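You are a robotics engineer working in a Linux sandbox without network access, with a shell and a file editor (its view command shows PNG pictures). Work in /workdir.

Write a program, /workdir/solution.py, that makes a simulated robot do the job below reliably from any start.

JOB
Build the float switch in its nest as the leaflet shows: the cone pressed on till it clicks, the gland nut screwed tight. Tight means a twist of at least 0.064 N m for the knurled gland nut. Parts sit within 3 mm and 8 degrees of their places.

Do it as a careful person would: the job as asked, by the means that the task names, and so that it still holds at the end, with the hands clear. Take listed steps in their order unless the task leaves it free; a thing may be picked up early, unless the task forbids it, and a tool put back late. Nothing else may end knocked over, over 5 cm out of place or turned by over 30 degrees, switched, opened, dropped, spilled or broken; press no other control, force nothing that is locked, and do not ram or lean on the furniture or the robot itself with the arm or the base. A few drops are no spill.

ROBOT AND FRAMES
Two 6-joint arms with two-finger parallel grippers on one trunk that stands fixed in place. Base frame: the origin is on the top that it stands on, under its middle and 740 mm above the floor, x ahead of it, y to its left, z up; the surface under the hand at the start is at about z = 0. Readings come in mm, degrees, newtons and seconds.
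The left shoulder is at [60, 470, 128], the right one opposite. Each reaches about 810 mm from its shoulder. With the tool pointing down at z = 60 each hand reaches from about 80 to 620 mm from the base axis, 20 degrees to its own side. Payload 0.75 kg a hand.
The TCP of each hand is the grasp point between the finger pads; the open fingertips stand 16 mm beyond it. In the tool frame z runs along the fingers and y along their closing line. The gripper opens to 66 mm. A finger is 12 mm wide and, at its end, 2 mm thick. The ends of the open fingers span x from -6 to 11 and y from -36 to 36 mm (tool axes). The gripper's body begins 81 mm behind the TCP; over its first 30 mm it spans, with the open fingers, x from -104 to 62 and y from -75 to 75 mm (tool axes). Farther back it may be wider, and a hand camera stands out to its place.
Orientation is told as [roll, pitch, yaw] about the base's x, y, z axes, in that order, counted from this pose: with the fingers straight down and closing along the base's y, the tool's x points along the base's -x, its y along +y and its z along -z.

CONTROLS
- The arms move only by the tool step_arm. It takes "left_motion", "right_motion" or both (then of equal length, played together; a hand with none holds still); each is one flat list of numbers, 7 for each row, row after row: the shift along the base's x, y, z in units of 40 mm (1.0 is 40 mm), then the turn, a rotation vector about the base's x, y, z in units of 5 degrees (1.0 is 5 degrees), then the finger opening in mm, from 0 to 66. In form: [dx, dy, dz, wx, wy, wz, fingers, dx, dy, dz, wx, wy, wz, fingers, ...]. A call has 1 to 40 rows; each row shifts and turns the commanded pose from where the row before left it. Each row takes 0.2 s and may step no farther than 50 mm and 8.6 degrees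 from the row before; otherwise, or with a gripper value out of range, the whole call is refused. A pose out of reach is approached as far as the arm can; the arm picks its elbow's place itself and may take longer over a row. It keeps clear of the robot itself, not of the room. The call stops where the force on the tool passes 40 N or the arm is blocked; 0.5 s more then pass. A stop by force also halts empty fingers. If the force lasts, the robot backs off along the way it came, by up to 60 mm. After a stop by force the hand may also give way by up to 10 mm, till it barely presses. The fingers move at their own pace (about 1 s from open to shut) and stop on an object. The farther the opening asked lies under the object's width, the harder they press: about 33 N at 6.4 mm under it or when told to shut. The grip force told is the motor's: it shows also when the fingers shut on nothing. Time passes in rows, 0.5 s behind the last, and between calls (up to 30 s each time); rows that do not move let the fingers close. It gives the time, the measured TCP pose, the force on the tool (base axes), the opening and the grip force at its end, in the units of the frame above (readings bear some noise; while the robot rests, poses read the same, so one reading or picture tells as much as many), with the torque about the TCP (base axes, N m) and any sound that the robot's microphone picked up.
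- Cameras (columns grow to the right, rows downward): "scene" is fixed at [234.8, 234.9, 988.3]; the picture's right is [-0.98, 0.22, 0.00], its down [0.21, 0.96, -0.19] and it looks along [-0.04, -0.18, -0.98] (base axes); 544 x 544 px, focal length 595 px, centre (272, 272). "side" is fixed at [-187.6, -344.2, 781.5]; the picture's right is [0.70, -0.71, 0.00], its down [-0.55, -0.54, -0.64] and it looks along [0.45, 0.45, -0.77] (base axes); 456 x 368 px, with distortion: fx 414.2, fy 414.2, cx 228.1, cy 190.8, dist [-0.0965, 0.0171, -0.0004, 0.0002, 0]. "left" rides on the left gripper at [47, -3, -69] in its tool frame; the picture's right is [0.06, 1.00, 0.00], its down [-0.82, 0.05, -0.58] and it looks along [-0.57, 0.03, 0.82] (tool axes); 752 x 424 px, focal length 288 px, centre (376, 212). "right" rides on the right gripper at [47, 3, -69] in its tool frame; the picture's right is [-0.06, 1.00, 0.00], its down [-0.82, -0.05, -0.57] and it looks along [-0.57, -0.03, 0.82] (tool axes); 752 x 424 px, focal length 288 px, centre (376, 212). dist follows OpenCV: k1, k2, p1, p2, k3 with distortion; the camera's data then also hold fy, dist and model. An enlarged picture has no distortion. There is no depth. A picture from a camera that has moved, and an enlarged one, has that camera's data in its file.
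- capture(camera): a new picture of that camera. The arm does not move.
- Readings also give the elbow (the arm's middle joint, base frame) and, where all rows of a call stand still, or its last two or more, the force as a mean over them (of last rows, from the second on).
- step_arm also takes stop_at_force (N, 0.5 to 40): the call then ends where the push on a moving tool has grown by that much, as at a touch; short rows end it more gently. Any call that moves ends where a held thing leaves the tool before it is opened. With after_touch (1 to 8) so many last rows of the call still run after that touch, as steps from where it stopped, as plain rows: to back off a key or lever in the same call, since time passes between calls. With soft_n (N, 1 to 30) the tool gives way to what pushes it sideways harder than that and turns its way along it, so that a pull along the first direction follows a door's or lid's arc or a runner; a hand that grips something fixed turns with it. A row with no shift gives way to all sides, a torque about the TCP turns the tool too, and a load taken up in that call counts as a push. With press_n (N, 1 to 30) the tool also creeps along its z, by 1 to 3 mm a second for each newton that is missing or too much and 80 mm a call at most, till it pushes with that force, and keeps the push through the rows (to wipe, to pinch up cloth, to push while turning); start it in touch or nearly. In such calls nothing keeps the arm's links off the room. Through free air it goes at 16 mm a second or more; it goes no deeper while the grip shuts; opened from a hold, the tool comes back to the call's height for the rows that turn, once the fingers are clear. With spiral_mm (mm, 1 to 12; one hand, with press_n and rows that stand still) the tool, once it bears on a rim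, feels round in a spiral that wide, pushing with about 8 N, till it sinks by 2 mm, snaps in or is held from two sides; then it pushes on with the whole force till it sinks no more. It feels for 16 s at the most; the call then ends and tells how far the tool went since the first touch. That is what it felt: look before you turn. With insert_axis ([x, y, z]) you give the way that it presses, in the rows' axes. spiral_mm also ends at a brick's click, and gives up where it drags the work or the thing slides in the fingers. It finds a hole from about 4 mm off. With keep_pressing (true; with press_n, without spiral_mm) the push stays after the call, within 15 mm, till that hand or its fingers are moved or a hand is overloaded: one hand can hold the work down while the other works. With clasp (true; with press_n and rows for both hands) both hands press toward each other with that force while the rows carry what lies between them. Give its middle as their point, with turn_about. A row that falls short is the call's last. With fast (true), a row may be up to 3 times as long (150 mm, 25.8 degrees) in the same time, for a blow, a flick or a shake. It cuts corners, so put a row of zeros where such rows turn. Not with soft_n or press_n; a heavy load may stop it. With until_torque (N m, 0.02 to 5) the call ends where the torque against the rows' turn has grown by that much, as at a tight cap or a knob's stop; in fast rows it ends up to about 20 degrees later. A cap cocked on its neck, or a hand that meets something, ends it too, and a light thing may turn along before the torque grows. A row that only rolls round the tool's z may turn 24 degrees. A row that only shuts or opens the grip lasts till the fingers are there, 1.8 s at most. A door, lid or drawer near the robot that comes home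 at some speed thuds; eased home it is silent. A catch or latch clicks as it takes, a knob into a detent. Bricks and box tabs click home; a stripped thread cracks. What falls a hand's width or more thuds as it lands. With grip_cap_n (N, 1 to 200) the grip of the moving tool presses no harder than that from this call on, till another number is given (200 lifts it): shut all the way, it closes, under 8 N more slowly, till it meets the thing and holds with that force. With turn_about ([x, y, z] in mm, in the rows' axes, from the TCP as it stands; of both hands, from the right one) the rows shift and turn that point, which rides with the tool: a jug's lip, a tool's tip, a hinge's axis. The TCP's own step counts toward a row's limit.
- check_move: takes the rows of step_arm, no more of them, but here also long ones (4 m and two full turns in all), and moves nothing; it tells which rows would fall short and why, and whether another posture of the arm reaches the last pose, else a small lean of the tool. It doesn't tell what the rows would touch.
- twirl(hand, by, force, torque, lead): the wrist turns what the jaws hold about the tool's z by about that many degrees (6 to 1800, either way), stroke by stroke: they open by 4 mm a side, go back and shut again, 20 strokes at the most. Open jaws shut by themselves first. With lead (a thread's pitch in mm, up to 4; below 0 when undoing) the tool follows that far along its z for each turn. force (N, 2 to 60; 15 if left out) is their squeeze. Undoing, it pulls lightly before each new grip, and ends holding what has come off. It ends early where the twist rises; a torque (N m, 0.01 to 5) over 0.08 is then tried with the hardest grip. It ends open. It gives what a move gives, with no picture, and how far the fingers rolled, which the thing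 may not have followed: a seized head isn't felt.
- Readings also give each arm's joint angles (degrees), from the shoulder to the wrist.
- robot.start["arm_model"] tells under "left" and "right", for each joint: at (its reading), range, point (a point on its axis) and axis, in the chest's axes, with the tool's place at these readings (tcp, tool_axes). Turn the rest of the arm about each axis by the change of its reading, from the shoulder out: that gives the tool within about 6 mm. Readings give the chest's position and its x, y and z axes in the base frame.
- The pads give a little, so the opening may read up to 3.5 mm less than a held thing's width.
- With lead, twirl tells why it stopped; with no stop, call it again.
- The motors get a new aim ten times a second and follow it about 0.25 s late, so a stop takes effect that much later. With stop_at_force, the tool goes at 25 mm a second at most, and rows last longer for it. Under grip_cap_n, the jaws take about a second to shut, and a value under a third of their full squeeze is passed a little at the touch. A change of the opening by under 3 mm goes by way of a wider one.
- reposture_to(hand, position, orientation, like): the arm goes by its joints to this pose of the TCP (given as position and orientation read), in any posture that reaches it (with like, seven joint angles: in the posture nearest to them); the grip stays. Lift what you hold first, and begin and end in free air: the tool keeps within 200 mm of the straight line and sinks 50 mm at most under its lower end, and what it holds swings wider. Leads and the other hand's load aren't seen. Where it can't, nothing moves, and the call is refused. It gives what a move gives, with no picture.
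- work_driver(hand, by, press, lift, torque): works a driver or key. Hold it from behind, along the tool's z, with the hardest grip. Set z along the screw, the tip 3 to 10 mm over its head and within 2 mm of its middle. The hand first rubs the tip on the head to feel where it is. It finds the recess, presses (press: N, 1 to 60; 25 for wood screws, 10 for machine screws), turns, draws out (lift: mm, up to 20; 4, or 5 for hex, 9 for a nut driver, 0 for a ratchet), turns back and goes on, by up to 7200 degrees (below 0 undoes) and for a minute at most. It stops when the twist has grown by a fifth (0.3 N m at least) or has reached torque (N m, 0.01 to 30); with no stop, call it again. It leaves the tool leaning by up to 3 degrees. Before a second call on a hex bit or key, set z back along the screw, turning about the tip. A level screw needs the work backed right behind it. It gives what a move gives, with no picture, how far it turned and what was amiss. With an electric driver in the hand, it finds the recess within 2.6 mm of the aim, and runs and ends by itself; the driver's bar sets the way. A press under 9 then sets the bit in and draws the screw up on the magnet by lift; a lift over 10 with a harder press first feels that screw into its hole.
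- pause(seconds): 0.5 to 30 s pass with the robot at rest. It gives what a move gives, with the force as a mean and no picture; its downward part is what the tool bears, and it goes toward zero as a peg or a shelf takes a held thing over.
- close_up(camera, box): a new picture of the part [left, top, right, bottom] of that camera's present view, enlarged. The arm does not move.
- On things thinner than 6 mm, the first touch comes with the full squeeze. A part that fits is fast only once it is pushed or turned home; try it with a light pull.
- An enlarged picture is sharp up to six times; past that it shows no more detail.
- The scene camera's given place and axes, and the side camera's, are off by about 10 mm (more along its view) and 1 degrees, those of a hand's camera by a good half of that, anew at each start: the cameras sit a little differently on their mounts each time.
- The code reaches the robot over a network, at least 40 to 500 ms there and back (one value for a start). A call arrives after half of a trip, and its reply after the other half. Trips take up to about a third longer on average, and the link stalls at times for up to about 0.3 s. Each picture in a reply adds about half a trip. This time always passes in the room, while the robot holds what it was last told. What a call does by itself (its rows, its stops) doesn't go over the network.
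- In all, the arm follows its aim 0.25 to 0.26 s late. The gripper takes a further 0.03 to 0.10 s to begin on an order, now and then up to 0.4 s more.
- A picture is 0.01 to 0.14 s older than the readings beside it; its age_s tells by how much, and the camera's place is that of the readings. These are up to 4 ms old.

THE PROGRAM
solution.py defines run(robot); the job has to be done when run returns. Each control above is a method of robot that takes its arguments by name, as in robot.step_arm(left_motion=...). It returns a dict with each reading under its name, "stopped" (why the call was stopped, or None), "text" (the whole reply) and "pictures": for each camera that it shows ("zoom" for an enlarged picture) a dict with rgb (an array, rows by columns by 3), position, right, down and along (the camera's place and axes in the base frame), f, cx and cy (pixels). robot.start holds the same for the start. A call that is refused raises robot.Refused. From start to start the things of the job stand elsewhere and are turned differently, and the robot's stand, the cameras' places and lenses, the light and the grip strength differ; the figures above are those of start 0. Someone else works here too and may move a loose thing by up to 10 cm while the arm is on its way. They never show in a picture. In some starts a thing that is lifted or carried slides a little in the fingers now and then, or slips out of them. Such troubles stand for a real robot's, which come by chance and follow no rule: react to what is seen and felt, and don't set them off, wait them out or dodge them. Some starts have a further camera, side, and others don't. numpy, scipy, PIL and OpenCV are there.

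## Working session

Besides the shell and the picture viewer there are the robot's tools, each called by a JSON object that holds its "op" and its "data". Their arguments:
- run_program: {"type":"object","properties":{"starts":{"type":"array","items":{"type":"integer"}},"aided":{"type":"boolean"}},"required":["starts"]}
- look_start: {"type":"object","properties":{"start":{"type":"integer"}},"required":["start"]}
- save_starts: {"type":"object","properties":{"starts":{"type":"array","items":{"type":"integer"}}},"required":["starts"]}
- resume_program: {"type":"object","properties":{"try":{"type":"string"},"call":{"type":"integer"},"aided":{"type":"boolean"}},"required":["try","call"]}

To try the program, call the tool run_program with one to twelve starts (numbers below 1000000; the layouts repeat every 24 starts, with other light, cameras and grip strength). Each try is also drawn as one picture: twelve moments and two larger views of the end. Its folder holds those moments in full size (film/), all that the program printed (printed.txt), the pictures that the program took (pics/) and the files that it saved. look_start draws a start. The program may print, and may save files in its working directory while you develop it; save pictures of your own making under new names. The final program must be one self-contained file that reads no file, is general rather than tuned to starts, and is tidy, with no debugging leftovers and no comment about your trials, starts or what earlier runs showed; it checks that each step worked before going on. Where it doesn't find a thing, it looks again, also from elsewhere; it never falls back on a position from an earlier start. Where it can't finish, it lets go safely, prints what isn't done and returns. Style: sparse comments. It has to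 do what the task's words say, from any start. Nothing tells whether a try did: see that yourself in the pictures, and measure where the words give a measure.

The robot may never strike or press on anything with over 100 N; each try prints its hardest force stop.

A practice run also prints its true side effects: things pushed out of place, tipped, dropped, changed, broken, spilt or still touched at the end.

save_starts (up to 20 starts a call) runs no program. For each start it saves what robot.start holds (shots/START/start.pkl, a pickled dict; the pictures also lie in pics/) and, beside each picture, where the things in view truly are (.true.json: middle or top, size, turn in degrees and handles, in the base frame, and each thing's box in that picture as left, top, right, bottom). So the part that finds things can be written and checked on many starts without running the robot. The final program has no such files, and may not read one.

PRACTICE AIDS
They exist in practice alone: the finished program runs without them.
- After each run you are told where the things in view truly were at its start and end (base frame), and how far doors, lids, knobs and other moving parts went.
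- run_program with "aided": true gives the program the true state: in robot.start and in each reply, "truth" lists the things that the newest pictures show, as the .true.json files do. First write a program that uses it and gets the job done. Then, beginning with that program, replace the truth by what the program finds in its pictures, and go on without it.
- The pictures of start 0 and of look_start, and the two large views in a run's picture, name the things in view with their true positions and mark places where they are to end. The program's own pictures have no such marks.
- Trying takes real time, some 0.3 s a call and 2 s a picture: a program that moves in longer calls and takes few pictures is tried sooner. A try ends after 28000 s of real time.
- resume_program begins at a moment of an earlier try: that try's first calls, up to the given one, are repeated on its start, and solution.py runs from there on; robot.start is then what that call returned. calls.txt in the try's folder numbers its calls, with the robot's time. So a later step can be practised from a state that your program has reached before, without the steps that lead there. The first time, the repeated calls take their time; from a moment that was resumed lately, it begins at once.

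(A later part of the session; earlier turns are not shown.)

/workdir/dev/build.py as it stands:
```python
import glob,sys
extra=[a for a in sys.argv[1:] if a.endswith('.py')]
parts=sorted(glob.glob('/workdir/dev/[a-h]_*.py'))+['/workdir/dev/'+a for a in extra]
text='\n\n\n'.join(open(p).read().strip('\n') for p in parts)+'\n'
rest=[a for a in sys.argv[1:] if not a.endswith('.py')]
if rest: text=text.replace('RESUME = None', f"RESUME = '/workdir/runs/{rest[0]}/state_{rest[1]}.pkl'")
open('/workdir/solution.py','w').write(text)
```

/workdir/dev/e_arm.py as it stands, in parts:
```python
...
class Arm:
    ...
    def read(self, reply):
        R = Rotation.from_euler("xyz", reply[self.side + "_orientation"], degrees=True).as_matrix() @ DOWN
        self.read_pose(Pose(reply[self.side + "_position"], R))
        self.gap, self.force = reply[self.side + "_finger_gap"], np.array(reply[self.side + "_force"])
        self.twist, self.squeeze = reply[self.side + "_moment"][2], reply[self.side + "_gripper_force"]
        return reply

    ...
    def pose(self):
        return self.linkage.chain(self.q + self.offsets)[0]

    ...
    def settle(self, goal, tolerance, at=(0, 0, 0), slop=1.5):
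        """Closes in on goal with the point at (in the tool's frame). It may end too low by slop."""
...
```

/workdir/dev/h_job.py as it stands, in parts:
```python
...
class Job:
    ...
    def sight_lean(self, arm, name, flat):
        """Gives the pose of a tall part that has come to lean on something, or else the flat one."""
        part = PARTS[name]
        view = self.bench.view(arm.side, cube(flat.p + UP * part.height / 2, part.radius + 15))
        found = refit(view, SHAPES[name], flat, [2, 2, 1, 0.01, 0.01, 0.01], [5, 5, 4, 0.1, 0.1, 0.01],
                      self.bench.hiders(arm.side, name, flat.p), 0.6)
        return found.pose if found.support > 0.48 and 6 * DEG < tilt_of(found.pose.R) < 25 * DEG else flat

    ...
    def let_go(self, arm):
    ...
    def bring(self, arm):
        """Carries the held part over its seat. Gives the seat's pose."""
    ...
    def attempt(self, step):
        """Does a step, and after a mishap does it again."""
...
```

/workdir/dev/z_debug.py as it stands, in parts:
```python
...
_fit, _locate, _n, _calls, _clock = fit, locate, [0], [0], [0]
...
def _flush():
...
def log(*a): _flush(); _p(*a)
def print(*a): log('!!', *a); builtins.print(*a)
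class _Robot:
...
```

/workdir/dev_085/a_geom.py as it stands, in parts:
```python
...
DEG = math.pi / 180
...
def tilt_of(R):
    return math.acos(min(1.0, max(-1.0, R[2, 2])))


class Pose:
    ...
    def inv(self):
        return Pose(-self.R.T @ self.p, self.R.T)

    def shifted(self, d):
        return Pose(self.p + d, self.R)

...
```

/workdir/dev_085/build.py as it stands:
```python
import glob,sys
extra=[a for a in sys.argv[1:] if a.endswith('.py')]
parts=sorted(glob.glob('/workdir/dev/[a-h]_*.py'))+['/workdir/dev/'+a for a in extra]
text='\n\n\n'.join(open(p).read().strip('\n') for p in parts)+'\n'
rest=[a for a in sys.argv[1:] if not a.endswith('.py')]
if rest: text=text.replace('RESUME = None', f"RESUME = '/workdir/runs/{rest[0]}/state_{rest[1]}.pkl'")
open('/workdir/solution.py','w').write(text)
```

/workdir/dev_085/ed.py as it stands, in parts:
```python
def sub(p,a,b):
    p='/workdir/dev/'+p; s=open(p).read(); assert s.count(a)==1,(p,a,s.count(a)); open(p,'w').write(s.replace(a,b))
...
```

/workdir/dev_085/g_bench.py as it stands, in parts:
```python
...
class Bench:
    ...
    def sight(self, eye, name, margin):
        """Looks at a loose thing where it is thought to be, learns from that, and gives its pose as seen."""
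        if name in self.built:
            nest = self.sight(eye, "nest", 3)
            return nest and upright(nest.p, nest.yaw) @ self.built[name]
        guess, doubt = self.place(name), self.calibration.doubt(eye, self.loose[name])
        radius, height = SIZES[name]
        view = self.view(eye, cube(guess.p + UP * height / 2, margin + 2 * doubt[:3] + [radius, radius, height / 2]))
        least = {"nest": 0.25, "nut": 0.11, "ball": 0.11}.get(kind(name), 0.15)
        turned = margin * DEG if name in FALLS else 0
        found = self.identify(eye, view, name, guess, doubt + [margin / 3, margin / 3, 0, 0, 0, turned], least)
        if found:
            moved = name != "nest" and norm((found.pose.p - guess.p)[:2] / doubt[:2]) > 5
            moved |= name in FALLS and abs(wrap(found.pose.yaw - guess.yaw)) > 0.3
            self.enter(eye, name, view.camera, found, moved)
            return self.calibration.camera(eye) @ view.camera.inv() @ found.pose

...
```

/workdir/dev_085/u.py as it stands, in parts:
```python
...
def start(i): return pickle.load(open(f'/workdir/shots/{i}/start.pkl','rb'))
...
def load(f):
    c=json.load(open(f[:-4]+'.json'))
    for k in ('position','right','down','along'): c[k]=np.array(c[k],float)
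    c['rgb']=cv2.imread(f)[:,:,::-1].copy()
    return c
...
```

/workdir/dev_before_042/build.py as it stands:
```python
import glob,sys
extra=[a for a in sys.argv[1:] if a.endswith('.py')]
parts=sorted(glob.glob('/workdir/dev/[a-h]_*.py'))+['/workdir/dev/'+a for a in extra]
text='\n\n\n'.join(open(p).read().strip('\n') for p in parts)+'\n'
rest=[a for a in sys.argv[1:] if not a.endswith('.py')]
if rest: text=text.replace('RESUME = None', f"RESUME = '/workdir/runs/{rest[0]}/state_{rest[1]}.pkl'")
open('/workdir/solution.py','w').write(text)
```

```bash
cd /workdir; grep -n "== (cup)" runs/089_start482/log.txt; sed -n '/grasp/,$p' runs/089_start482/log.txt | grep -v "^travel\|^   >>" | cut -c1-190 | head -190
```

```text
50:== (cup) #36 t68
71:== (cup) #50 t100
105:== (cup) #71 t158
116:== (cup) #79 t173
190:== (cup) #136 t293
201:== (cup) #143 t305
270:== (cup) #196 t425
344:== (cup) #254 t551
grasp(left, cup, [250.92 272.73   0.19], 25) -> None  #46(+2) t91
pick(cup) -> True gap 51.1 offsets [ 2.11  1.33  1.24 -4.08  0.24 -0.25] #46(+10) t91
== (left) #46 t91
fit_in(left) FAILED the left arm was stopped on its way #48 t95
add(cup) FAILED the left arm was stopped on its way #48 t95
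!! Mishap: the left arm was stopped on its way. Trying again.
!! The float cup has slipped out of the fingers.
set_fingers(8.00) -> None gap 7.9 sq 0.0 F [-0.4 -0.5 -0.6] z 91.2 #49(+1) t98
back_off() -> None  #50(+2) t100
== (cup) #50 t100
   [28] nest sup 0.64 n 245 loc 0.00 at [198.98 130.45   0.3 ] tilt [-0.06 -0.05] yaw 45
landmark(left, ., cup, [198.66 130.52   8.  ]) -> [198.96 130.43   8.26]  #52(+0) t102
   [29] cup sup 0.04 n 620 loc 0.00 at [198.14 130.98  20.21] tilt [-8.14  5.06] yaw 68
   [30] nest sup 0.61 n 242 loc 0.00 at [199.03 131.29  -1.08] tilt [-0.01 -0.15] yaw 46
landmark(left, ., cup, [198.66 130.52   8.  ]) -> [199.02 131.24   7.08]  #54(+0) t110
   [31] cup sup 0.04 n 579 loc 0.00 at [199.19 131.27  19.56] tilt [ -7.46 -10.47] yaw 71
   [32] nest sup 0.66 n 240 loc 0.00 at [198.41 130.62  -0.2 ] tilt [-0.05  0.03] yaw 46
landmark(left, ., cup, [198.66 130.52   8.  ]) -> [198.4  130.63   7.83]  #56(+0) t123
   [33] cup sup 0.21 n 549 loc 0.00 at [205.58 158.72   5.07] tilt [26.97 43.55] yaw 144
inspect(left, cup) -> False  #56(+6) t123
   [34] cup sup 0.32 n 427 loc 0.84 at [237.14 186.06   0.54] tilt [0.01 0.54] yaw 1
   [34] cone sup 0.29 n 179 loc 0.86 at [240.89 186.63  -0.92] tilt [-0.39 -0.06] yaw 0
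   [34] fallen cup sup 0.31 n 356 loc 0.83 at [237.42 183.1   -0.92] tilt [0.19 0.01] yaw -159
survey((cup)) -> None {'nest': [199.0, 131.0, 0.0], 'cone': [3.0, 196.0, 0.0], 'carrier': [270.0, 384.0, 0.0], 'guide': [226.0, 428.0, 0.0], 'rest': [329.0, 337.0, 0.0], 'nut': [104.0, 5.0, 
choose(cup, [237.23 186.22   0.  ], True) -> ((left, 3.67, 0.00), 55.00)  #59(+0) t135
   [35] cup sup 0.35 n 463 loc 0.84 at [232.69 183.67   0.87] tilt [0.26 0.3 ] yaw 1
settle([232.52 183.56  73.72], 2.00) -> None miss [ 0.15  0.95 -0.17] [0.16 0.11 0.04] #62(+1) t146
   [36] cup sup 0.27 n 598 loc 0.70 at [235.26 188.08   2.31] tilt [-0.05  0.36] yaw 1
   [37] cup sup 0.73 n 466 loc 0.00 at [226.37 174.55  11.57] tilt [17.64 20.48] yaw -5
settle([234.15 186.6   72.07], 1.20) -> None miss [ 0.18 -0.15  1.25] [-0.44 -0.17 -0.44] #65(+1) t149
settle([234.15 186.6   56.07], 0.90) -> None miss [-0.51 -0.03  0.23] [-0.09 -0.31 -0.11] #68(+2) t152
set_fingers(0) -> None gap 56.2 sq 23.5 F [-3.9  6.7  1.4] z 56.1 #69(+1) t154
grasp(left, cup, [235.45 187.35   2.07], 25) FAILED the fingers don't close on the float cup #69 t154
pick(cup) FAILED the fingers don't close on the float cup #69 t154
add(cup) FAILED the fingers don't close on the float cup #69 t154
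!! Mishap: the fingers don't close on the float cup. Trying again.
set_fingers(64.20) -> None gap 64.3 sq 0.0 F [-1.8  1.9  2.2] z 56.2 #70(+1) t155
back_off() -> None  #71(+2) t158
== (cup) #71 t158
choose(cup, [235.28 185.55   0.  ], True) -> ((left, 1.40, 0.00), 55.00)  #71(+0) t158
   [38] cup sup 0.21 n 545 loc 0.75 at [236.97 189.49  -0.57] tilt [-0.25  0.  ] yaw 1
settle([236.63 190.4   72.42], 2.00) -> None miss [-0.04  0.46  0.85] [-0.21 -0.01 -0.34] #75(+2) t168
   [39] cup sup 0.18 n 700 loc 0.72 at [235.75 188.69  -0.33] tilt [ 0.49 -0.05] yaw 1
pick(cup) FAILED the cup isn't where it was #76 t168
add(cup) FAILED the cup isn't where it was #76 t168
!! Mishap: the cup isn't where it was. Trying again.
set_fingers(66) -> None gap 64.3 sq 0.0 F [-1.5  1.3  2.1] z 70.8 #78(+2) t170
back_off() -> None  #79(+3) t173
== (cup) #79 t173
   [40] cup sup 0.33 n 426 loc 0.84 at [235.68 187.74   0.02] tilt [0.19 0.33] yaw 0
   [40] cone sup 0.28 n 178 loc 0.86 at [239.6  188.09  -0.99] tilt [-0.04  0.11] yaw -1
   [40] fallen cup sup 0.30 n 357 loc 0.84 at [235.65 184.66  -0.47] tilt [ 0.13 -0.01] yaw -160
   [41] cup sup 0.33 n 427 loc 0.84 at [235.6  187.66   0.25] tilt [0.24 0.37] yaw -7
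   [41] cone sup 0.28 n 178 loc 0.86 at [239.6  188.13  -1.18] tilt [-0.33  0.1 ] yaw -1
   [41] fallen cup sup 0.30 n 357 loc 0.84 at [236.02 184.64  -0.42] tilt [0.19 0.01] yaw -160
   [42] cup sup 0.33 n 427 loc 0.84 at [235.77 187.77   0.18] tilt [0.09 0.4 ] yaw -0
   [42] cone sup 0.28 n 178 loc 0.87 at [239.66 188.12  -1.24] tilt [-0.25  0.12] yaw -0
   [42] fallen cup sup 0.31 n 357 loc 0.84 at [235.78 184.65  -0.42] tilt [ 0.07 -0.04] yaw -160
   [43] cup sup 0.33 n 428 loc 0.84 at [235.77 187.66   0.34] tilt [0.03 0.35] yaw -1
   [43] cone sup 0.29 n 178 loc 0.86 at [239.55 188.08  -0.97] tilt [-0.37  0.23] yaw 0
   [43] fallen cup sup 0.30 n 355 loc 0.84 at [235.99 184.71  -0.98] tilt [ 0.08 -0.03] yaw -159
   [44] cup sup 0.33 n 268 loc 0.60 at [230.26 180.71  -2.32] tilt [1.15 1.11] yaw 2
   [44] cone sup 0.43 n 139 loc 0.68 at [225.75 170.66   0.91] tilt [ 0.42 -0.8 ] yaw 0
   [44] fallen cup sup 0.27 n 246 loc 0.58 at [227.03 181.09   5.49] tilt [-0.62 -0.43] yaw -115
   [45] cup sup 0.37 n 425 loc 0.89 at [235.81 188.34   7.4 ] tilt [-1.23  1.58] yaw 10
   [45] cone sup 0.40 n 182 loc 0.85 at [243.46 174.7   -2.27] tilt [-1.07  1.93] yaw -1
   [45] fallen cup sup 0.29 n 341 loc 0.86 at [237.25 178.12  -9.15] tilt [ 1.13 -0.78] yaw 160
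   [46] cup sup 0.00 n 0 loc 0.03 at [ 30.04 204.17  -0.  ] tilt [0. 0.] yaw 0
   [46] cone sup 0.87 n 76 loc 0.43 at [  4.34 195.51  -3.03] tilt [0.42 0.18] yaw -0
   [47] cup sup 0.24 n 466 loc 0.78 at [242.2  185.01  -4.13] tilt [-0.32  1.87] yaw -1
   [47] cone sup 0.25 n 226 loc 0.77 at [245.58 180.99   4.88] tilt [0.24 0.67] yaw 0
   [47] fallen cup sup 0.29 n 408 loc 0.89 at [234.37 182.57  -0.31] tilt [ 0.35 -0.02] yaw -178
   [48] cup sup 0.26 n 95 loc 0.34 at [233.69 171.94   0.88] tilt [-0.46 -0.07] yaw -2
   [48] cone sup 0.15 n 46 loc 0.36 at [242.89 189.96  -3.3 ] tilt [ 0.05 -0.13] yaw 1
   [48] fallen cup sup 0.45 n 57 loc 0.34 at [228.53 188.26  -3.95] tilt [-0.83  0.05] yaw 136
   [49] cup sup 0.33 n 294 loc 0.86 at [232.77 185.72  -1.52] tilt [ 2.53 -2.43] yaw 6
   [49] cone sup 0.25 n 146 loc 0.75 at [238.02 193.14   0.4 ] tilt [-0.27 -1.64] yaw -7
   [49] fallen cup sup 0.25 n 320 loc 0.82 at [235.7  187.91  -0.44] tilt [0.26 0.52] yaw 64
   [50] cup sup 0.15 n 302 loc 0.51 at [  9.42 175.24   4.32] tilt [-0.3   0.88] yaw 3
   [50] cone sup 0.72 n 150 loc 0.80 at [  6.66 194.42  -4.01] tilt [-0.18 -0.46] yaw 0
   [51] cup sup 0.30 n 228 loc 0.82 at [232.98 184.25  -4.7 ] tilt [3.06 0.4 ] yaw -5
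   [51] cone sup 0.22 n 117 loc 0.74 at [239.76 201.58  -3.  ] tilt [-0.24 -0.36] yaw -1
   [51] fallen cup sup 0.26 n 232 loc 0.85 at [233.21 178.74  -3.09] tilt [-0.42  0.12] yaw 149
   [52] cup sup 0.32 n 427 loc 0.84 at [235.7  187.71  -0.16] tilt [0.35 0.38] yaw -1
   [52] cone sup 0.28 n 178 loc 0.86 at [239.63 188.13  -1.19] tilt [-0.18  0.11] yaw 0
   [52] fallen cup sup 0.31 n 355 loc 0.84 at [235.97 184.65  -0.52] tilt [ 0.11 -0.02] yaw -160
survey((cup)) -> None {'nest': [199.0, 130.0, 0.0], 'cone': [3.0, 196.0, 0.0], 'carrier': [270.0, 384.0, 0.0], 'guide': [226.0, 428.0, 0.0], 'rest': [329.0, 337.0, 0.0], 'nut': [104.0, 5.0, 
survey((cup)) -> None {'nest': [199.0, 130.0, 0.0], 'cone': [3.0, 196.0, 0.0], 'carrier': [270.0, 384.0, 0.0], 'guide': [226.0, 428.0, 0.0], 'rest': [329.0, 337.0, 0.0], 'nut': [104.0, 5.0, 
choose(cup, [235.81 187.81   0.  ], True) -> ((left, 4.71, 0.00), 52.99)  #125(+0) t272
   [53] cup sup 0.30 n 492 loc 0.86 at [238.74 185.15   0.26] tilt [0.07 0.36] yaw -1
settle([238.27 184.21  73.23], 2.00) -> None miss [ 0.4  -0.15 -0.93] [ 0.11 -0.16  0.22] #128(+1) t282
   [54] cup sup 0.24 n 714 loc 0.77 at [236.78 183.47   1.65] tilt [0.07 0.46] yaw -1
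   [55] cup sup 0.71 n 575 loc 0.00 at [225.07 176.16  11.43] tilt [17.52 20.03] yaw -1
settle([237.06 181.98  71.49], 1.20) -> None miss [-0.98 -0.47  1.14] [-0.33 -0.36  0.47] #131(+1) t285
settle([237.06 181.98  55.49], 0.90) -> None miss [0.24 0.13 0.2 ] [-0.21 -0.18  0.19] #133(+1) t288
set_fingers(0) -> None gap 59.0 sq 23.4 F [-3.   2.3  5. ] z 55.4 #134(+1) t289
grasp(left, cup, [237.06 183.48   1.49], 25) FAILED the fingers don't close on the float cup #134 t289
pick(cup) FAILED the fingers don't close on the float cup #134 t289
add(cup) FAILED the fingers don't close on the float cup #134 t289
!! Mishap: the fingers don't close on the float cup. Trying again.
set_fingers(66) -> None gap 66.1 sq 0.1 F [-1.8  3.   0.9] z 54.4 #135(+1) t291
back_off() -> None  #136(+2) t293
== (cup) #136 t293
choose(cup, [237.62 185.43   0.  ], True) -> ((left, 2.44, 0.00), 35.00)  #136(+0) t293
   [56] cup sup 0.31 n 474 loc 0.83 at [234.42 191.66   0.25] tilt [-0.28  0.17] yaw -1
settle([233.1  192.73  73.22], 2.00) -> None miss [-0.52  1.23  1.42] [ 0.05 -0.21  0.08] #140(+2) t301
   [57] cup sup 0.20 n 580 loc 0.69 at [234.14 191.71   1.03] tilt [-0.18  0.02] yaw -1
pick(cup) FAILED the cup isn't where it was #141 t301
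add(cup) FAILED the cup isn't where it was #141 t301
!! Mishap: the cup isn't where it was. Trying again.
set_fingers(66) -> None gap 66.1 sq 0.1 F [-0.2 -0.3 -5.1] z 72.3 #142(+1) t302
back_off() -> None  #143(+2) t305
== (cup) #143 t305
   [58] cup sup 0.34 n 429 loc 0.84 at [237.01 187.38   2.76] tilt [ 0.24 -0.02] yaw -3
   [58] cone sup 0.28 n 179 loc 0.86 at [241.73 188.43  -1.03] tilt [-0.17  0.04] yaw 0
   [58] fallen cup sup 0.29 n 358 loc 0.84 at [237.99 185.09  -0.47] tilt [-0.09 -0.09] yaw -158
   [59] cup sup 0.33 n 429 loc 0.83 at [237.12 187.28   2.45] tilt [0.2  0.15] yaw -2
   [59] cone sup 0.28 n 179 loc 0.86 at [241.66 188.39  -0.74] tilt [-0.28 -0.1 ] yaw -0
   [59] fallen cup sup 0.28 n 363 loc 0.81 at [237.25 188.81  -0.93] tilt [-0.21 -0.19] yaw -133
   [60] cup sup 0.33 n 429 loc 0.84 at [237.55 187.89   1.43] tilt [-0.01 -0.18] yaw 2
   [60] cone sup 0.29 n 178 loc 0.86 at [241.83 188.53  -1.33] tilt [ 0.02 -0.14] yaw -0
   [60] fallen cup sup 0.30 n 357 loc 0.84 at [238.46 185.11  -1.66] tilt [0.59 0.16] yaw -158
   [61] cup sup 0.34 n 428 loc 0.83 at [237.05 187.38   2.64] tilt [ 0.38 -0.02] yaw 3
   [61] cone sup 0.29 n 179 loc 0.86 at [241.67 188.35  -0.6 ] tilt [-0.16 -0.08] yaw 1
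   [61] fallen cup sup 0.28 n 357 loc 0.85 at [238.   185.16  -0.6 ] tilt [-0.12 -0.11] yaw -158
   [62] cup sup 0.31 n 279 loc 0.69 at [231.37 181.57  -4.23] tilt [0.78 0.19] yaw -0
   [62] cone sup 0.39 n 143 loc 0.79 at [227.75 170.71  -2.45] tilt [-1.44  0.85] yaw -6
   [62] fallen cup sup 0.28 n 221 loc 0.65 at [229.78 185.     4.75] tilt [-1.16 -0.51] yaw 47
   [63] cup sup 0.37 n 411 loc 0.89 at [239.74 184.83  -1.86] tilt [0.67 2.5 ] yaw -5
   [63] cone sup 0.40 n 183 loc 0.85 at [245.2  176.05  -1.93] tilt [-1.89  1.82] yaw -2
   [63] fallen cup sup 0.31 n 354 loc 0.85 at [242.74 176.77 -14.  ] tilt [-0.07 -0.48] yaw -21
   [64] cup sup 0.00 n 0 loc 0.02 at [ 41.76 209.89  -0.  ] tilt [0. 0.] yaw 0
   [64] cone sup 0.88 n 82 loc 0.54 at [  4.7  196.71  -2.19] tilt [ 0.41 -0.03] yaw 0
   [65] cup sup 0.26 n 462 loc 0.80 at [242.3  183.15  -1.8 ] tilt [1.11 2.57] yaw -1
   [65] cone sup 0.26 n 221 loc 0.78 at [247.81 182.37   4.82] tilt [-0.78 -0.29] yaw -0
   [65] fallen cup sup 0.29 n 403 loc 0.89 at [237.34 183.5   -1.24] tilt [-0.37 -0.07] yaw -178
   [66] cup sup 0.23 n 93 loc 0.45 at [232.97 176.23  -4.44] tilt [-0.52 -0.12] yaw -1
   [66] cone sup 0.57 n 38 loc 0.47 at [237.   202.61   5.66] tilt [ 0.36 -0.12] yaw -0
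   [66] fallen cup sup 0.49 n 85 loc 0.45 at [232.53 182.74   1.64] tilt [-1.21  0.4 ] yaw 144
   [67] cup sup 0.36 n 295 loc 0.87 at [234.38 183.95  -0.24] tilt [ 2.78 -0.4 ] yaw 1
   [67] cone sup 0.22 n 149 loc 0.75 at [241.27 195.49  -1.8 ] tilt [-0.15 -0.42] yaw 1
   [67] fallen cup sup 0.31 n 311 loc 0.88 at [236.91 187.91  -1.86] tilt [ 2.81 -1.63] yaw 146
   [68] cup sup 0.15 n 303 loc 0.50 at [  9.65 176.63   3.37] tilt [-0.49  1.38] yaw 5
   [68] cone sup 0.69 n 150 loc 0.80 at [  7.14 194.29  -3.71] tilt [-0.15 -0.43] yaw 0
   [69] cup sup 0.36 n 230 loc 0.84 at [235.35 184.16  -4.74] tilt [ 2.43 -0.44] yaw -1
   [69] cone sup 0.25 n 115 loc 0.74 at [240.38 195.9   -3.34] tilt [ 0.52 -0.9 ] yaw 3
   [69] fallen cup sup 0.25 n 232 loc 0.71 at [235.35 177.47  -2.92] tilt [-0.8   0.56] yaw 151
   [70] cup sup 0.33 n 428 loc 0.83 at [237.39 187.95   1.43] tilt [ 0.24 -0.28] yaw -2
   [70] cone sup 0.28 n 178 loc 0.86 at [241.83 188.53  -1.4 ] tilt [-0.2   0.07] yaw -1
   [70] fallen cup sup 0.29 n 367 loc 0.81 at [237.4  188.05  -0.42] tilt [-0.2  -0.17] yaw -136
survey((cup)) -> None {'nest': [199.0, 130.0, 0.0], 'cone': [4.0, 196.0, 0.0], 'carrier': [270.0, 383.0, 0.0], 'guide': [226.0, 428.0, 0.0], 'rest': [330.0, 337.0, 0.0], 'nut': [104.0, 5.0, 
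survey((cup)) -> None {'nest': [199.0, 130.0, 0.0], 'cone': [4.0, 196.0, 0.0], 'carrier': [270.0, 383.0, 0.0], 'guide': [226.0, 428.0, 0.0], 'rest': [330.0, 337.0, 0.0], 'nut': [104.0, 5.0, 
choose(cup, [237.66 187.93   0.  ], True) -> ((left, 0.52, 0.00), 55.00)  #189(+0) t411
   [71] cup sup 0.21 n 501 loc 0.75 at [238.8  190.59  -0.86] tilt [-0.11  0.14] yaw -2
settle([239.54 191.17  72.22], 2.00) -> None miss [-0.63  1.22 -0.04] [0.21 0.35 0.05] #193(+2) t421
   [72] cup sup 0.17 n 586 loc 0.74 at [237.98 190.21  -0.7 ] tilt [0.13 0.27] yaw -2
pick(cup) FAILED the cup isn't where it was #194 t421
add(cup) FAILED the cup isn't where it was #194 t421
!! Mishap: the cup isn't where it was. Trying again.
set_fingers(66) -> None gap 66.1 sq 0.0 F [-2.   5.4 -0.5] z 72.5 #195(+1) t422
back_off() -> None  #196(+2) t425
== (cup) #196 t425
   [73] cup sup 0.33 n 429 loc 0.84 at [236.93 187.65   2.24] tilt [0.18 0.16] yaw 3
   [73] cone sup 0.29 n 180 loc 0.86 at [241.61 188.9   -1.22] tilt [-0.02 -0.25] yaw 0
   [73] fallen cup sup 0.29 n 357 loc 0.85 at [237.93 185.49  -0.96] tilt [0.33 0.08] yaw -158
   [74] cup sup 0.33 n 429 loc 0.84 at [237.04 188.     1.99] tilt [ 0.02 -0.06] yaw 0
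   [74] cone sup 0.28 n 179 loc 0.86 at [241.42 188.77  -0.8 ] tilt [0.08 0.11] yaw -0
   [74] fallen cup sup 0.30 n 357 loc 0.85 at [238.16 185.47  -1.58] tilt [0.51 0.14] yaw -159
   [75] cup sup 0.33 n 428 loc 0.84 at [237.19 187.7    1.92] tilt [-0.06  0.29] yaw 4
   [75] cone sup 0.29 n 179 loc 0.86 at [241.56 188.87  -1.18] tilt [-0.06 -0.18] yaw 2
   [75] fallen cup sup 0.29 n 357 loc 0.85 at [237.81 185.51  -0.77] tilt [-0.01 -0.05] yaw -158
   [76] cup sup 0.33 n 428 loc 0.84 at [236.9  187.75   2.24] tilt [0.17 0.09] yaw -1
   [76] cone sup 0.28 n 179 loc 0.86 at [241.42 188.75  -0.85] tilt [-0.3   0.14] yaw -0
   [76] fallen cup sup 0.29 n 357 loc 0.85 at [237.64 185.6   -0.49] tilt [-0.21 -0.13] yaw -158
   [77] cup sup 0.32 n 275 loc 0.73 at [231.21 181.14  -3.46] tilt [0.51 0.35] yaw 3
   [77] cone sup 0.42 n 138 loc 0.83 at [227.84 172.96   2.33] tilt [-1.76 -1.07] yaw 4
   [77] fallen cup sup 0.27 n 238 loc 0.71 at [229.75 187.16   1.01] tilt [-0.37 -0.08] yaw 90
   [78] cup sup 0.37 n 409 loc 0.89 at [239.18 184.97  -2.53] tilt [1.08 1.07] yaw 2
   [78] cone sup 0.40 n 183 loc 0.85 at [244.25 176.26  -1.6 ] tilt [-0.92  1.87] yaw 3
   [78] fallen cup sup 0.30 n 338 loc 0.86 at [238.39 178.9  -10.47] tilt [ 1.67 -1.18] yaw 157
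   [79] cup sup 0.00 n 0 loc 0.02 at [ 29.22 207.87  -0.  ] tilt [0. 0.] yaw 0
   [79] cone sup 0.87 n 76 loc 0.47 at [  4.45 196.21  -2.19] tilt [ 0.41 -0.03] yaw 0
   [80] cup sup 0.27 n 462 loc 0.81 at [241.95 183.71  -2.04] tilt [1.54 2.54] yaw -2
   [80] cone sup 0.27 n 224 loc 0.78 at [246.99 183.11   5.29] tilt [-0.69 -0.23] yaw 1
   [80] fallen cup sup 0.30 n 403 loc 0.88 at [236.64 184.24  -1.01] tilt [-0.26 -0.1 ] yaw -179
   [81] cup sup 0.25 n 99 loc 0.40 at [236.27 173.53   1.06] tilt [-0.86 -0.15] yaw -6
   [81] cone sup 0.54 n 37 loc 0.43 at [235.69 200.35   6.81] tilt [ 0.29 -0.38] yaw 0
   [81] fallen cup sup 0.51 n 90 loc 0.44 at [231.66 180.49   3.54] tilt [-0.75  0.29] yaw 147
   [82] cup sup 0.36 n 292 loc 0.87 at [234.16 185.23  -1.04] tilt [ 3.08 -0.63] yaw 6
   [82] cone sup 0.25 n 150 loc 0.75 at [239.11 193.48   0.39] tilt [ 1.38 -1.24] yaw 0
```

```bash
cd /workdir; python3 - <<'E'
exec(open('/workdir/dev/ed.py').read())
sub('h_job.py','''tilt_of(found.pose.R) < 25 * DEG else flat''','''tilt_of(found.pose.R) < 36 * DEG else flat''')
sub('g_bench.py','''{"nest": 0.25, "nut": 0.11, "ball": 0.11}''','''{"nest": 0.25, "nut": 0.11, "ball": 0.11, "cup": 0.1}''')
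E
sed -n 46,56p runs/089_start482/calls.txt; ls runs/089_start482/*.pkl; tail -45 runs/089_start482/log.txt | cut -c1-170; python3 dev/build.py z_debug.py 089_start482 50
```

```text
46 89.3 s step_arm
47 90.9 s step_arm
48 95.1 s step_arm
49 95.2 s capture
50 97.5 s step_arm
51 100.1 s step_arm
52 101.7 s step_arm
53 101.8 s close_up
54 109.8 s step_arm
55 109.9 s close_up
56 122.7 s step_arm
runs/089_start482/state_136.pkl
runs/089_start482/state_143.pkl
runs/089_start482/state_196.pkl
runs/089_start482/state_254.pkl
runs/089_start482/state_266.pkl
runs/089_start482/state_289.pkl
runs/089_start482/state_300.pkl
runs/089_start482/state_36.pkl
runs/089_start482/state_46.pkl
runs/089_start482/state_50.pkl
runs/089_start482/state_71.pkl
runs/089_start482/state_79.pkl
insert(left, [199.31 130.15   7.85]) -> True gap 51.1 F [-0.3 -3.4 13.7] foot [199.09 130.14   8.55] tilt [-0.22 -0.59] #285(+5) t590
set_fingers(57.10) -> None gap 57.1 sq 0.0 F [-1.2  1.   2.6] z 62.2 #286(+1) t591
travel(left, [183.65 111.68 120.  ]) -> None miss [-1.74 -0.41  0.54 -0.03  0.4  -0.26] stance [-70.68 379.27 119.46 -59.06   0.28] #288(+1) t595
   [95] nest sup 0.68 n 240 loc 0.00 at [199.85 130.47  -0.76] tilt [ 0.05 -0.24] yaw 45
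landmark(left, ., cup, [199.08 130.06   8.  ]) -> [199.86 130.39   7.35]  #289(+0) t595
   [96] cup sup 0.69 n 600 loc 0.00 at [199.89 130.16   8.42] tilt [-0.43 -0.47] yaw 63
inspect(left, cup) -> True  #289(+2) t595
fit_in(left) -> None  #289(+23) t595
add(cup) -> None  #289(+35) t595
== (guide) #289 t595
choose(guide, [225.18 428.19   0.  ], True) -> ((left, 5.41, 0.00), 38.21)  #289(+0) t595
travel(left, [226.14 427.04  94.  ]) -> None miss [ 0.54  3.47 -2.4   0.23  0.73  0.43] stance [-15.65 172.08  96.4  -34.78  -0.65] #290(+1) t601
   [97] guide sup 0.78 n 214 loc 0.58 at [224.01 424.65  -1.24] tilt [-0.1 -0.3] yaw -1
settle([226.55 423.03  72.68], 2.00) -> None miss [ 1.55 -1.19 -0.92] [-0.04  0.19 -0.02] #292(+1) t603
   [98] guide sup 0.75 n 347 loc 0.61 at [225.69 424.42  -0.46] tilt [-0.13 -0.34] yaw -1
settle([226.91 423.14  69.7 ], 1.20) -> None miss [ 0.15 -0.09 -0.07] [ 0.02 -0.52  0.02] #295(+2) t605
settle([226.91 423.14  55.7 ], 0.90) -> None miss [-0.05 -0.03  0.33] [-0.02 -0.26  0.29] #298(+2) t608
set_fingers(0) -> None gap 26.5 sq 23.8 F [-2.8  1.5  0.5] z 55.7 #299(+1) t610
grasp(left, guide, [225.95 424.29  -0.3 ], 25) -> None  #300(+2) t612
pick(guide) -> True gap 26.5 offsets [ 2.02  0.57  0.53 -3.9   0.38 -0.32] #300(+11) t612
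== (left) #300 t612
travel(left, [199.66 126.35 133.96]) -> None miss [-3.2   2.06  5.47 -0.64 -0.12 -0.51] stance [-67.53 374.11 128.49 -31.51   0.8 ] #301(+1) t617
   [99] guide sup 0.70 n 266 loc 0.00 at [ 1.41 -0.12 55.51] tilt [0.01 0.19] yaw 130
   [99] cup sup 0.79 n 399 loc 0.00 at [200.08 128.49   8.03] tilt [-0.12 -0.35] yaw 62
landmark(left, ., guide, [199.98 128.39  12.  ]) -> [200.04 128.4   12.03]  #302(+0) t617
settle([199.74 127.02 133.54], 1.50, [ 1.41 -0.12 55.51], 4) -> None miss [-0.39  0.27  0.93] [-0.17 -0.07  0.28] #303(+1) t619
settle([199.74 127.02  83.04], 1.00, [ 1.41 -0.12 55.51], 2) -> None miss [ 0.47 -0.83  1.07] [ 0.03  0.2  -0.02] #308(+5) t625
   [100] guide sup 0.47 n 254 loc 0.00 at [ 1.37 -0.09 55.4 ] tilt [0.08 0.15] yaw 130
   [100] cup sup 0.80 n 390 loc 0.00 at [200.04 127.98   8.28] tilt [-0.15 -0.31] yaw 62
landmark(left, ., guide, [200.04 128.4   12.03]) -> [200.   127.89  12.24]  #309(+0) t625
settle([199.7  126.48  83.14], 0.45, [ 1.39 -0.09 55.4 ], 2.50) -> None miss [ 0.   -0.1   0.54] [ 0.28  0.09 -0.03] #312(+3) t628
line_up(left, [200.04 128.4   12.03]) -> [200.   127.89  12.24] gap 26.5 F [-2.7  6.7 -2.3] foot [200.   127.99  27.2 ] tilt [-0.09  0.28] #312(+10) t628
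   [101] guide sup 0.48 n 217 loc 0.00 at [ 1.32 -0.03 55.37] tilt [0.15 0.08] yaw 130
insert(left, [200.   127.89  12.24]) -> True gap 26.5 F [ 0.1 -1.3  4.7] foot [198.75 128.4   12.13] tilt [ 0.03 -0.25] #316(+4) t633
set_fingers(32.50) -> None gap 32.4 sq 0.1 F [ 0.8 -1.5  4. ] z 66.8 #317(+1) t634
set_fingers(39) -> None gap 39.4 sq 0.1 F [ 0.7 -2.8 -4.3] z 78.2 #319(+1) t637
set_fingers(32.50) -> None gap 32.4 sq 0.0 F [ 0.4 -2.5 -4.9] z 78.5 #320(+1) t638
travel(left, [195.81 104.75 124.  ]) -> None miss [-0.58  0.52  0.61 -0.43 -0.28 -0.27] stance [-69.54 390.41 123.39 -30.19   0.37] #322(+1) t642
   [102] cup sup 0.79 n 521 loc 0.00 at [199.49 128.83   7.85] tilt [-0.09 -0.41] yaw 62
landmark(left, ., guide, [199.98 128.39  12.  ]) -> [199.47 128.71  11.88]  #323(+0) t642
   [103] guide sup 0.87 n 202 loc 0.00 at [199.11 128.61  11.53] tilt [-0.17 -0.02] yaw 62
inspect(left, guide) -> True  #323(+2) t642
fit_in(left) -> None  #323(+23) t642
add(guide) -> None  #323(+34) t642
travel(left, [309.9 470.  280. ]) -> None miss [-1.19  4.01 -2.42 -0.66  1.07  0.03] stance [ -0.92 251.22 282.42   0.89  -1.07] #324(+1) t647
```

{"op": "resume_program", "data": {"try": "089_start482", "call": 51}}

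```text
start 482: the program ran to its end; ended at 276 s after 100 calls; force stops 0; side effects: none; picture: runs/090_start482/film.png
truly, at the start (base frame, mm): float cup middle [253.0, 269.0, 25.0], turned 128.0 degrees; ball guide middle [229.0, 423.0, 25.0], turned -123.0 degrees; steel ball middle [212.0, 292.0, 10.0], turned -10.0 degrees; microswitch carrier middle [273.0, 378.0, 13.0], turned -13.0 degrees; float gasket middle [130.0, 229.0, 4.0], turned 150.0 degrees; float cone middle [6.0, 195.0, 30.0], turned -67.0 degrees; knurled gland nut middle [103.0, 4.0, 11.0], turned -49.0 degrees; ball rest middle [332.0, 332.0, 6.0], turned -135.0 degrees; leaflet middle [362.0, -52.0, 133.0], turned -149.0 degrees
truly, at the end (base frame, mm): float cup middle [197.0, 128.0, 33.0], turned 97.0 degrees; ball guide middle [197.0, 128.0, 36.0], turned -173.0 degrees; steel ball middle [212.0, 292.0, 10.0], turned -10.0 degrees; microswitch carrier middle [273.0, 378.0, 13.0], turned -13.0 degrees; float gasket middle [130.0, 229.0, 4.0], turned 150.0 degrees; float cone middle [6.0, 195.0, 30.0], turned -67.0 degrees; knurled gland nut middle [103.0, 4.0, 11.0], turned -49.0 degrees; ball rest middle [332.0, 332.0, 6.0], turned -135.0 degrees
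Mishap: the fingers don't close on the float cup. Trying again.
Mishap: the float cup has slipped out of the fingers. Trying again.
```

```bash
cd /workdir; R=$(ls -d runs/* | tail -1); echo $R; grep -v "^travel\|^   >>" $R/log.txt | cut -c1-170 | head -70
```

```text
runs/090_start482
== (cup) #50 t0
   [28] nest sup 0.65 n 246 loc 0.00 at [198.96 130.53   0.36] tilt [-0.1  -0.07] yaw 45
landmark(left, ., cup, [198.66 130.52   8.  ]) -> [198.93 130.51   8.31]  #52(+0) t102
   [29] cup sup 0.04 n 572 loc 0.00 at [199.08 131.27  17.76] tilt [-9.67  2.49] yaw 67
   [30] nest sup 0.64 n 240 loc 0.00 at [198.93 131.31  -0.98] tilt [-0.02 -0.11] yaw 46
landmark(left, ., cup, [198.66 130.52   8.  ]) -> [198.93 131.27   7.17]  #54(+0) t110
   [31] cup sup 0.04 n 579 loc 0.00 at [199.03 131.38  20.13] tilt [ -7.13 -11.37] yaw 71
   [32] nest sup 0.67 n 240 loc 0.00 at [198.56 130.76  -0.17] tilt [-0.06  0.03] yaw 46
landmark(left, ., cup, [198.66 130.52   8.  ]) -> [198.54 130.77   7.86]  #56(+0) t122
   [33] cup sup 0.17 n 477 loc 0.00 at [203.34 151.38  21.66] tilt [22.65 47.96] yaw 141
inspect(left, cup) -> False  #56(+6) t122
   [34] cup sup 0.33 n 425 loc 0.84 at [237.15 185.96   0.63] tilt [0.14 0.34] yaw -1
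   [34] cone sup 0.28 n 178 loc 0.86 at [240.84 186.6   -0.8 ] tilt [-0.4  -0.04] yaw 2
   [34] fallen cup sup 0.31 n 356 loc 0.82 at [237.52 183.1   -0.83] tilt [0.15 0.01] yaw -158
survey((cup)) -> None {'nest': [199.0, 131.0, 0.0], 'cone': [3.0, 196.0, 0.0], 'carrier': [270.0, 384.0, 0.0], 'guide': [226.0, 428.0, 0.0], 'rest': [329.0, 337.0, 0.0], 
choose(cup, [237.29 186.06   0.  ], True) -> ((left, 4.19, 0.00), 55.00)  #59(+0) t133
   [35] cup sup 0.33 n 452 loc 0.81 at [233.83 182.75   0.28] tilt [ 0.15 -0.08] yaw -1
settle([234.03 181.97  73.23], 2.00) -> None miss [ 0.82  1.18 -0.24] [-0.14 -0.21  0.36] #62(+1) t143
   [36] cup sup 0.28 n 607 loc 0.69 at [238.25 185.26   2.13] tilt [0.17 0.93] yaw -1
settle([237.27 183.44  71.88], 1.20) -> None miss [-0.29 -0.6   0.5 ] [-0.25  0.06 -0.76] #64(+1) t144
settle([237.27 183.44  55.88], 0.90) -> None miss [-0.52  0.33  1.1 ] [-0.07 -0.27 -0.06] #68(+3) t149
set_fingers(0) -> None gap 58.0 sq 24.2 F [-1.   0.4  2.8] z 54.4 #69(+1) t150
grasp(left, cup, [238.02 184.74   1.88], 25) FAILED the fingers don't close on the float cup #69 t150
pick(cup) FAILED the fingers don't close on the float cup #69 t150
add(cup) FAILED the fingers don't close on the float cup #69 t150
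!! Mishap: the fingers don't close on the float cup. Trying again.
set_fingers(66.00) -> None gap 66.1 sq 0.0 F [-0.6  0.9  1.2] z 54.2 #70(+1) t152
back_off() -> None  #71(+2) t154
== (cup) #71 t154
choose(cup, [236.66 184.48   0.  ], True) -> ((left, 1.05, 0.00), 55.00)  #71(+0) t154
   [37] cup sup 0.22 n 513 loc 0.81 at [238.   187.88   0.11] tilt [ 0.18 -0.01] yaw -1
settle([238.24 188.64  73.06], 2.00) -> None miss [-0.13 -0.83  1.27] [-0.05 -0.01  0.  ] #75(+2) t163
   [38] cup sup 0.19 n 600 loc 0.74 at [237.44 187.69  -0.09] tilt [ 0.13 -0.09] yaw -1
   [39] cup sup 0.70 n 495 loc 0.00 at [226.78 174.38  11.26] tilt [16.89 20.86] yaw -2
settle([247.99 201.07  72.42], 1.20) -> None miss [ 0.91 -0.01  0.73] [-0.1  -0.33  0.07] #81(+4) t170
settle([243.27 195.24  58.28], 0.90) -> None miss [ 0.16 -0.07  1.41] [-0.33 -0.06  0.13] #86(+4) t175
set_fingers(0) -> None gap 51.1 sq 23.3 F [-0.4  1.   4.9] z 56.6 #87(+1) t177
grasp(left, cup, [226.78 174.38  11.26], 25) FAILED the float cup has slipped out of the fingers #88 t179
pick(cup) FAILED the float cup has slipped out of the fingers #88 t179
add(cup) FAILED the float cup has slipped out of the fingers #88 t179
!! Mishap: the float cup has slipped out of the fingers. Trying again.
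set_fingers(8.00) -> None gap 7.9 sq 0.2 F [-3.5  1.4 -0.7] z 81.9 #89(+1) t180
back_off() -> None  #90(+2) t183
== (cup) #90 t183
   [40] cup sup 0.50 n 425 loc 0.87 at [242.06 196.89  -1.08] tilt [0.21 0.53] yaw 3
   [40] cone sup 0.45 n 190 loc 0.91 at [245.24 197.51  -1.26] tilt [-0.16  0.37] yaw -3
   [40] fallen cup sup 0.30 n 364 loc 0.88 at [236.89 194.09  -0.31] tilt [0.08 0.03] yaw -156
survey((cup)) -> None {'nest': [199.0, 130.0, 0.0], 'cone': [3.0, 196.0, 0.0], 'carrier': [270.0, 384.0, 0.0], 'guide': [225.0, 428.0, 0.0], 'rest': [329.0, 338.0, 0.0], 
choose(cup, [242.01 196.97   0.  ], True) -> ((left, 2.97, 0.00), 42.76)  #93(+0) t187
   [41] cup sup 0.36 n 502 loc 0.91 at [235.62 197.26  -0.37] tilt [ 0.05 -0.16] yaw 3
settle([234.86 197.53  72.67], 2.00) -> None miss [-0.5   0.08 -0.49] [-0.13  0.25  0.14] #96(+1) t198
   [42] cup sup 0.29 n 713 loc 0.78 at [236.43 197.35   1.19] tilt [ 0.68 -0.41] yaw 3
   [43] cup sup 0.72 n 534 loc 0.00 at [234.89 190.6    5.85] tilt [7.78 9.11] yaw 2
settle([242.93 202.    74.47], 1.20) -> None miss [-0.07 -0.64  0.88] [ 0.04  0.36 -0.25] #100(+2) t202
settle([240.76 199.45  58.82], 0.90) -> None miss [0.01 0.48 1.11] [-0.45 -0.1   0.04] #102(+1) t204
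set_fingers(0) -> None gap 51.5 sq 23.9 F [-3.1  3.  -0.6] z 58.2 #103(+1) t206
grasp(left, cup, [234.89 190.6    5.85], 25) -> None  #104(+2) t207
pick(cup) -> True gap 51.5 offsets [ 1.98  1.26  1.28 -3.84  0.05 -0.71] #104(+14) t207
== (left) #104 t207
   [44] cup sup 0.69 n 580 loc 0.00 at [ 0.87 -0.14 53.49] tilt [-0.47  0.21] yaw -13
   [44] nest sup 0.76 n 221 loc 0.00 at [199.66 130.6    0.4 ] tilt [-0.24  0.08] yaw 46
landmark(left, ., cup, [199.15 130.38   8.  ]) -> [199.58 130.62   8.34]  #106(+0) t211
settle([199.2  130.83  93.84], 1.50, [ 0.85 -0.1  53.49], 4) -> None miss [0.   0.01 1.31] [-0.12 -0.15  0.08] #106(+0) t211
settle([199.2  130.83  76.64], 1.00, [ 0.85 -0.1  53.49], 2) -> None miss [-0.08 -0.32 -0.53] [-0.31 -0.12 -0.07] #107(+1) t213
   [45] cup sup 0.69 n 585 loc 0.00 at [ 0.88 -0.17 53.48] tilt [-0.48  0.24] yaw -13
   [45] nest sup 0.81 n 204 loc 0.00 at [199.61 130.76   0.63] tilt [-0.22  0.03] yaw 46
landmark(left, ., cup, [199.58 130.62   8.34]) -> [199.53 130.77   8.53]  #108(+0) t213
settle([199.16 130.99  76.83], 0.45, [ 0.88 -0.16 53.49], 2.50) -> None miss [0.   0.39 0.67] [-0.31  0.12 -0.09] #110(+2) t216
line_up(left, [199.58 130.62   8.34]) -> [199.53 130.77   8.53] gap 51.5 F [0.4 1.2 1.6] foot [199.53 130.38  22.66] tilt [-0.12 -0.31] #110(+4) t216
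   [46] cup sup 0.71 n 488 loc 0.00 at [ 1.38 -0.17 53.48] tilt [-1.24  0.24] yaw -13
```

```bash
cd /workdir; ls runs/090_start482/*.pkl; sed -n 102,107p runs/090_start482/calls.txt; cat > dev/n20.py <<'E'
# practice only: drops the cup askew into the nest, then lets the job go on
def run(robot):
    try:
        job, _calls[0], _n[0] = pickle.load(open('/workdir/runs/090_start482/state_104.pkl', 'rb')); r = _Robot(robot); job.bench.robot = r
        for arm in job.bench.arms.values(): arm.robot = r
        arm = job.arm; job.carried = job.suspect = 'cup'
        target = job.bring(arm)
        arm.settle(target.shifted(np.array([-6, 6, 15.])) @ arm.hold.inv(), 1.0, arm.hold.p, 3)
        job.let_go(arm); job.steps = job.steps[:1]
        job.run()
    except Exception: log(traceback.format_exc()); builtins.print(traceback.format_exc()[-600:])
    finally: _flush()
E
python3 dev/build.py z_debug.py n20.py
```

```text
runs/090_start482/state_104.pkl
runs/090_start482/state_118.pkl
runs/090_start482/state_130.pkl
runs/090_start482/state_50.pkl
runs/090_start482/state_71.pkl
runs/090_start482/state_90.pkl
runs/090_start482/steps.pkl
102 203.2 s step_arm
103 204.2 s step_arm
104 205.7 s step_arm
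105 207.3 s step_arm
106 211.4 s step_arm
107 211.5 s close_up
```

{"op": "resume_program", "data": {"try": "090_start482", "call": 105}}

```text
start 482: the program ran to its end; ended at 211 s after 2 calls; force stops 0; side effects: none; picture: runs/091_start482/film.png
truly, at the start (base frame, mm): float cup middle [253.0, 269.0, 25.0], turned 128.0 degrees; ball guide middle [229.0, 423.0, 25.0], turned -123.0 degrees; steel ball middle [212.0, 292.0, 10.0], turned -10.0 degrees; microswitch carrier middle [273.0, 378.0, 13.0], turned -13.0 degrees; float gasket middle [130.0, 229.0, 4.0], turned 150.0 degrees; float cone middle [6.0, 195.0, 30.0], turned -67.0 degrees; knurled gland nut middle [103.0, 4.0, 11.0], turned -49.0 degrees; ball rest middle [332.0, 332.0, 6.0], turned -135.0 degrees; leaflet middle [362.0, -52.0, 133.0], turned -149.0 degrees
truly, at the end (base frame, mm): float cup middle [313.0, 475.0, 25.0], turned 37.0 degrees; ball guide middle [229.0, 423.0, 25.0], turned -123.0 degrees; steel ball middle [212.0, 292.0, 10.0], turned -10.0 degrees; microswitch carrier middle [273.0, 378.0, 13.0], turned -13.0 degrees; float gasket middle [130.0, 229.0, 4.0], turned 150.0 degrees; float cone middle [6.0, 195.0, 30.0], turned -67.0 degrees; knurled gland nut middle [103.0, 4.0, 11.0], turned -49.0 degrees; leaflet middle [362.0, -52.0, 133.0], turned -149.0 degrees; ball rest middle [332.0, 332.0, 6.0], turned -135.0 degrees
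aceback (most recent call last):
  File "solution.py", line 2139, in run
    target = job.bring(arm)
  File "solution.py", line 1724, in bring
    return self.take_aim(arm, target)
           ~~~~~~~~~~~~~^^^^^^^^^^^^^
  File "solution.py", line 1706, in take_aim
    self.feel_hold(arm, view)
    ~~~~~~~~~~~~~~^^^^^^^^^^^
  File "solution.py", line 1604, in feel_hold
    self.check_hold(arm)
    ~~~~~~~~~~~~~~~^^^^^
  File "solution.py", line 1599, in check_hold
    raise Failed(f"the {PARTS[name].title} has slipped out of the fingers")
sol.Failed: the float cup has slipped out of the fingers
```

```bash
cd /workdir; R=$(ls -d runs/* | tail -1); echo $R; grep -v "^travel\|^   >>" $R/log.txt | cut -c1-170 | head -70
```

```text
runs/091_start482
Traceback (most recent call last):
  File "solution.py", line 2139, in run
    target = job.bring(arm)
  File "solution.py", line 1724, in bring
    return self.take_aim(arm, target)
           ~~~~~~~~~~~~~^^^^^^^^^^^^^
  File "solution.py", line 1706, in take_aim
    self.feel_hold(arm, view)
    ~~~~~~~~~~~~~~^^^^^^^^^^^
  File "solution.py", line 1604, in feel_hold
    self.check_hold(arm)
    ~~~~~~~~~~~~~~~^^^^^
  File "solution.py", line 1599, in check_hold
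    raise Failed(f"the {PARTS[name].title} has slipped out of the fingers")
sol.Failed: the float cup has slipped out of the fingers
```

```bash
cd /workdir; cat > dev/n20.py <<'E'
# practice only: drops the cup askew into the nest, then lets the job go on
def run(robot):
    try:
        r = _Robot(robot); r.start = pickle.load(open('/workdir/shots/470/start.pkl', 'rb'))
        job = Job(r); job.attempt(job.begin); job.attempt(partial(job.pick, 'cup'))
        arm = job.arm; job.carried = job.suspect = 'cup'
        target = job.bring(arm)
        arm.settle(target.shifted(np.array([-6, 6, 15.])) @ arm.hold.inv(), 1.0, arm.hold.p, 3)
        job.let_go(arm); job.steps = job.steps[2:3]
        job.run()
    except Exception: log(traceback.format_exc()); builtins.print(traceback.format_exc()[-600:])
    finally: _flush()
E
python3 dev/build.py z_debug.py n20.py
```

```text
(no output)
```

{"op": "resume_program", "data": {"try": "075_start470", "call": 1}}

```text
start 470: the program ran to its end; ended at 112 s after 57 calls; force stops 0; side effects: none; picture: runs/092_start470/film.png
truly, at the start (base frame, mm): float cup middle [285.0, 260.0, 25.0], turned 25.0 degrees; ball guide middle [179.0, 295.0, 25.0], turned -131.0 degrees; steel ball middle [232.0, 315.0, 10.0], turned -70.0 degrees; microswitch carrier middle [432.0, 295.0, 13.0], turned 115.0 degrees; float gasket middle [231.0, 66.0, 4.0], turned -146.0 degrees; float cone middle [129.0, -77.0, 30.0], turned 17.0 degrees; knurled gland nut middle [50.0, 114.0, 11.0], turned -27.0 degrees; ball rest middle [332.0, 403.0, 6.0], turned -135.0 degrees
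truly, at the end (base frame, mm): float cup middle [198.0, 198.0, 33.0], turned -4.0 degrees; ball guide middle [179.0, 295.0, 25.0], turned -131.0 degrees; steel ball middle [232.0, 315.0, 10.0], turned -70.0 degrees; microswitch carrier middle [432.0, 295.0, 13.0], turned 115.0 degrees; float gasket middle [231.0, 66.0, 4.0], turned -146.0 degrees; float cone middle [129.0, -77.0, 30.0], turned 17.0 degrees; knurled gland nut middle [50.0, 114.0, 11.0], turned -27.0 degrees; ball rest middle [332.0, 403.0, 6.0], turned -135.0 degrees
```

```bash
cd /workdir; R=$(ls -d runs/* | tail -1); echo $R; sed -n '/^== (cup)/,$p' $R/log.txt | grep -v "^travel\|^   >>" | cut -c1-170 | head -70
```

```text
runs/092_start470
== (cup) #54 t104
   [29] nest sup 0.64 n 290 loc 0.00 at [198.2  197.72  -0.42] tilt [0.09 0.  ] yaw 45
landmark(left, ., cup, [198.55 196.97   8.  ]) -> [198.23 197.72   7.64]  #56(+0) t106
   [30] cup sup 0.63 n 643 loc 0.00 at [198.42 197.25   8.04] tilt [0.13 0.04] yaw 62
inspect(left, cup) -> True  #56(+2) t106
add(cup) -> None  #56(+2) t106
```

```bash
cd /workdir; sed -i 's/\[-6, 6, 15.\]/[-10.5, 10.5, 18.]/' dev/n20.py; python3 dev/build.py z_debug.py n20.py
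```

```text
(no output)
```

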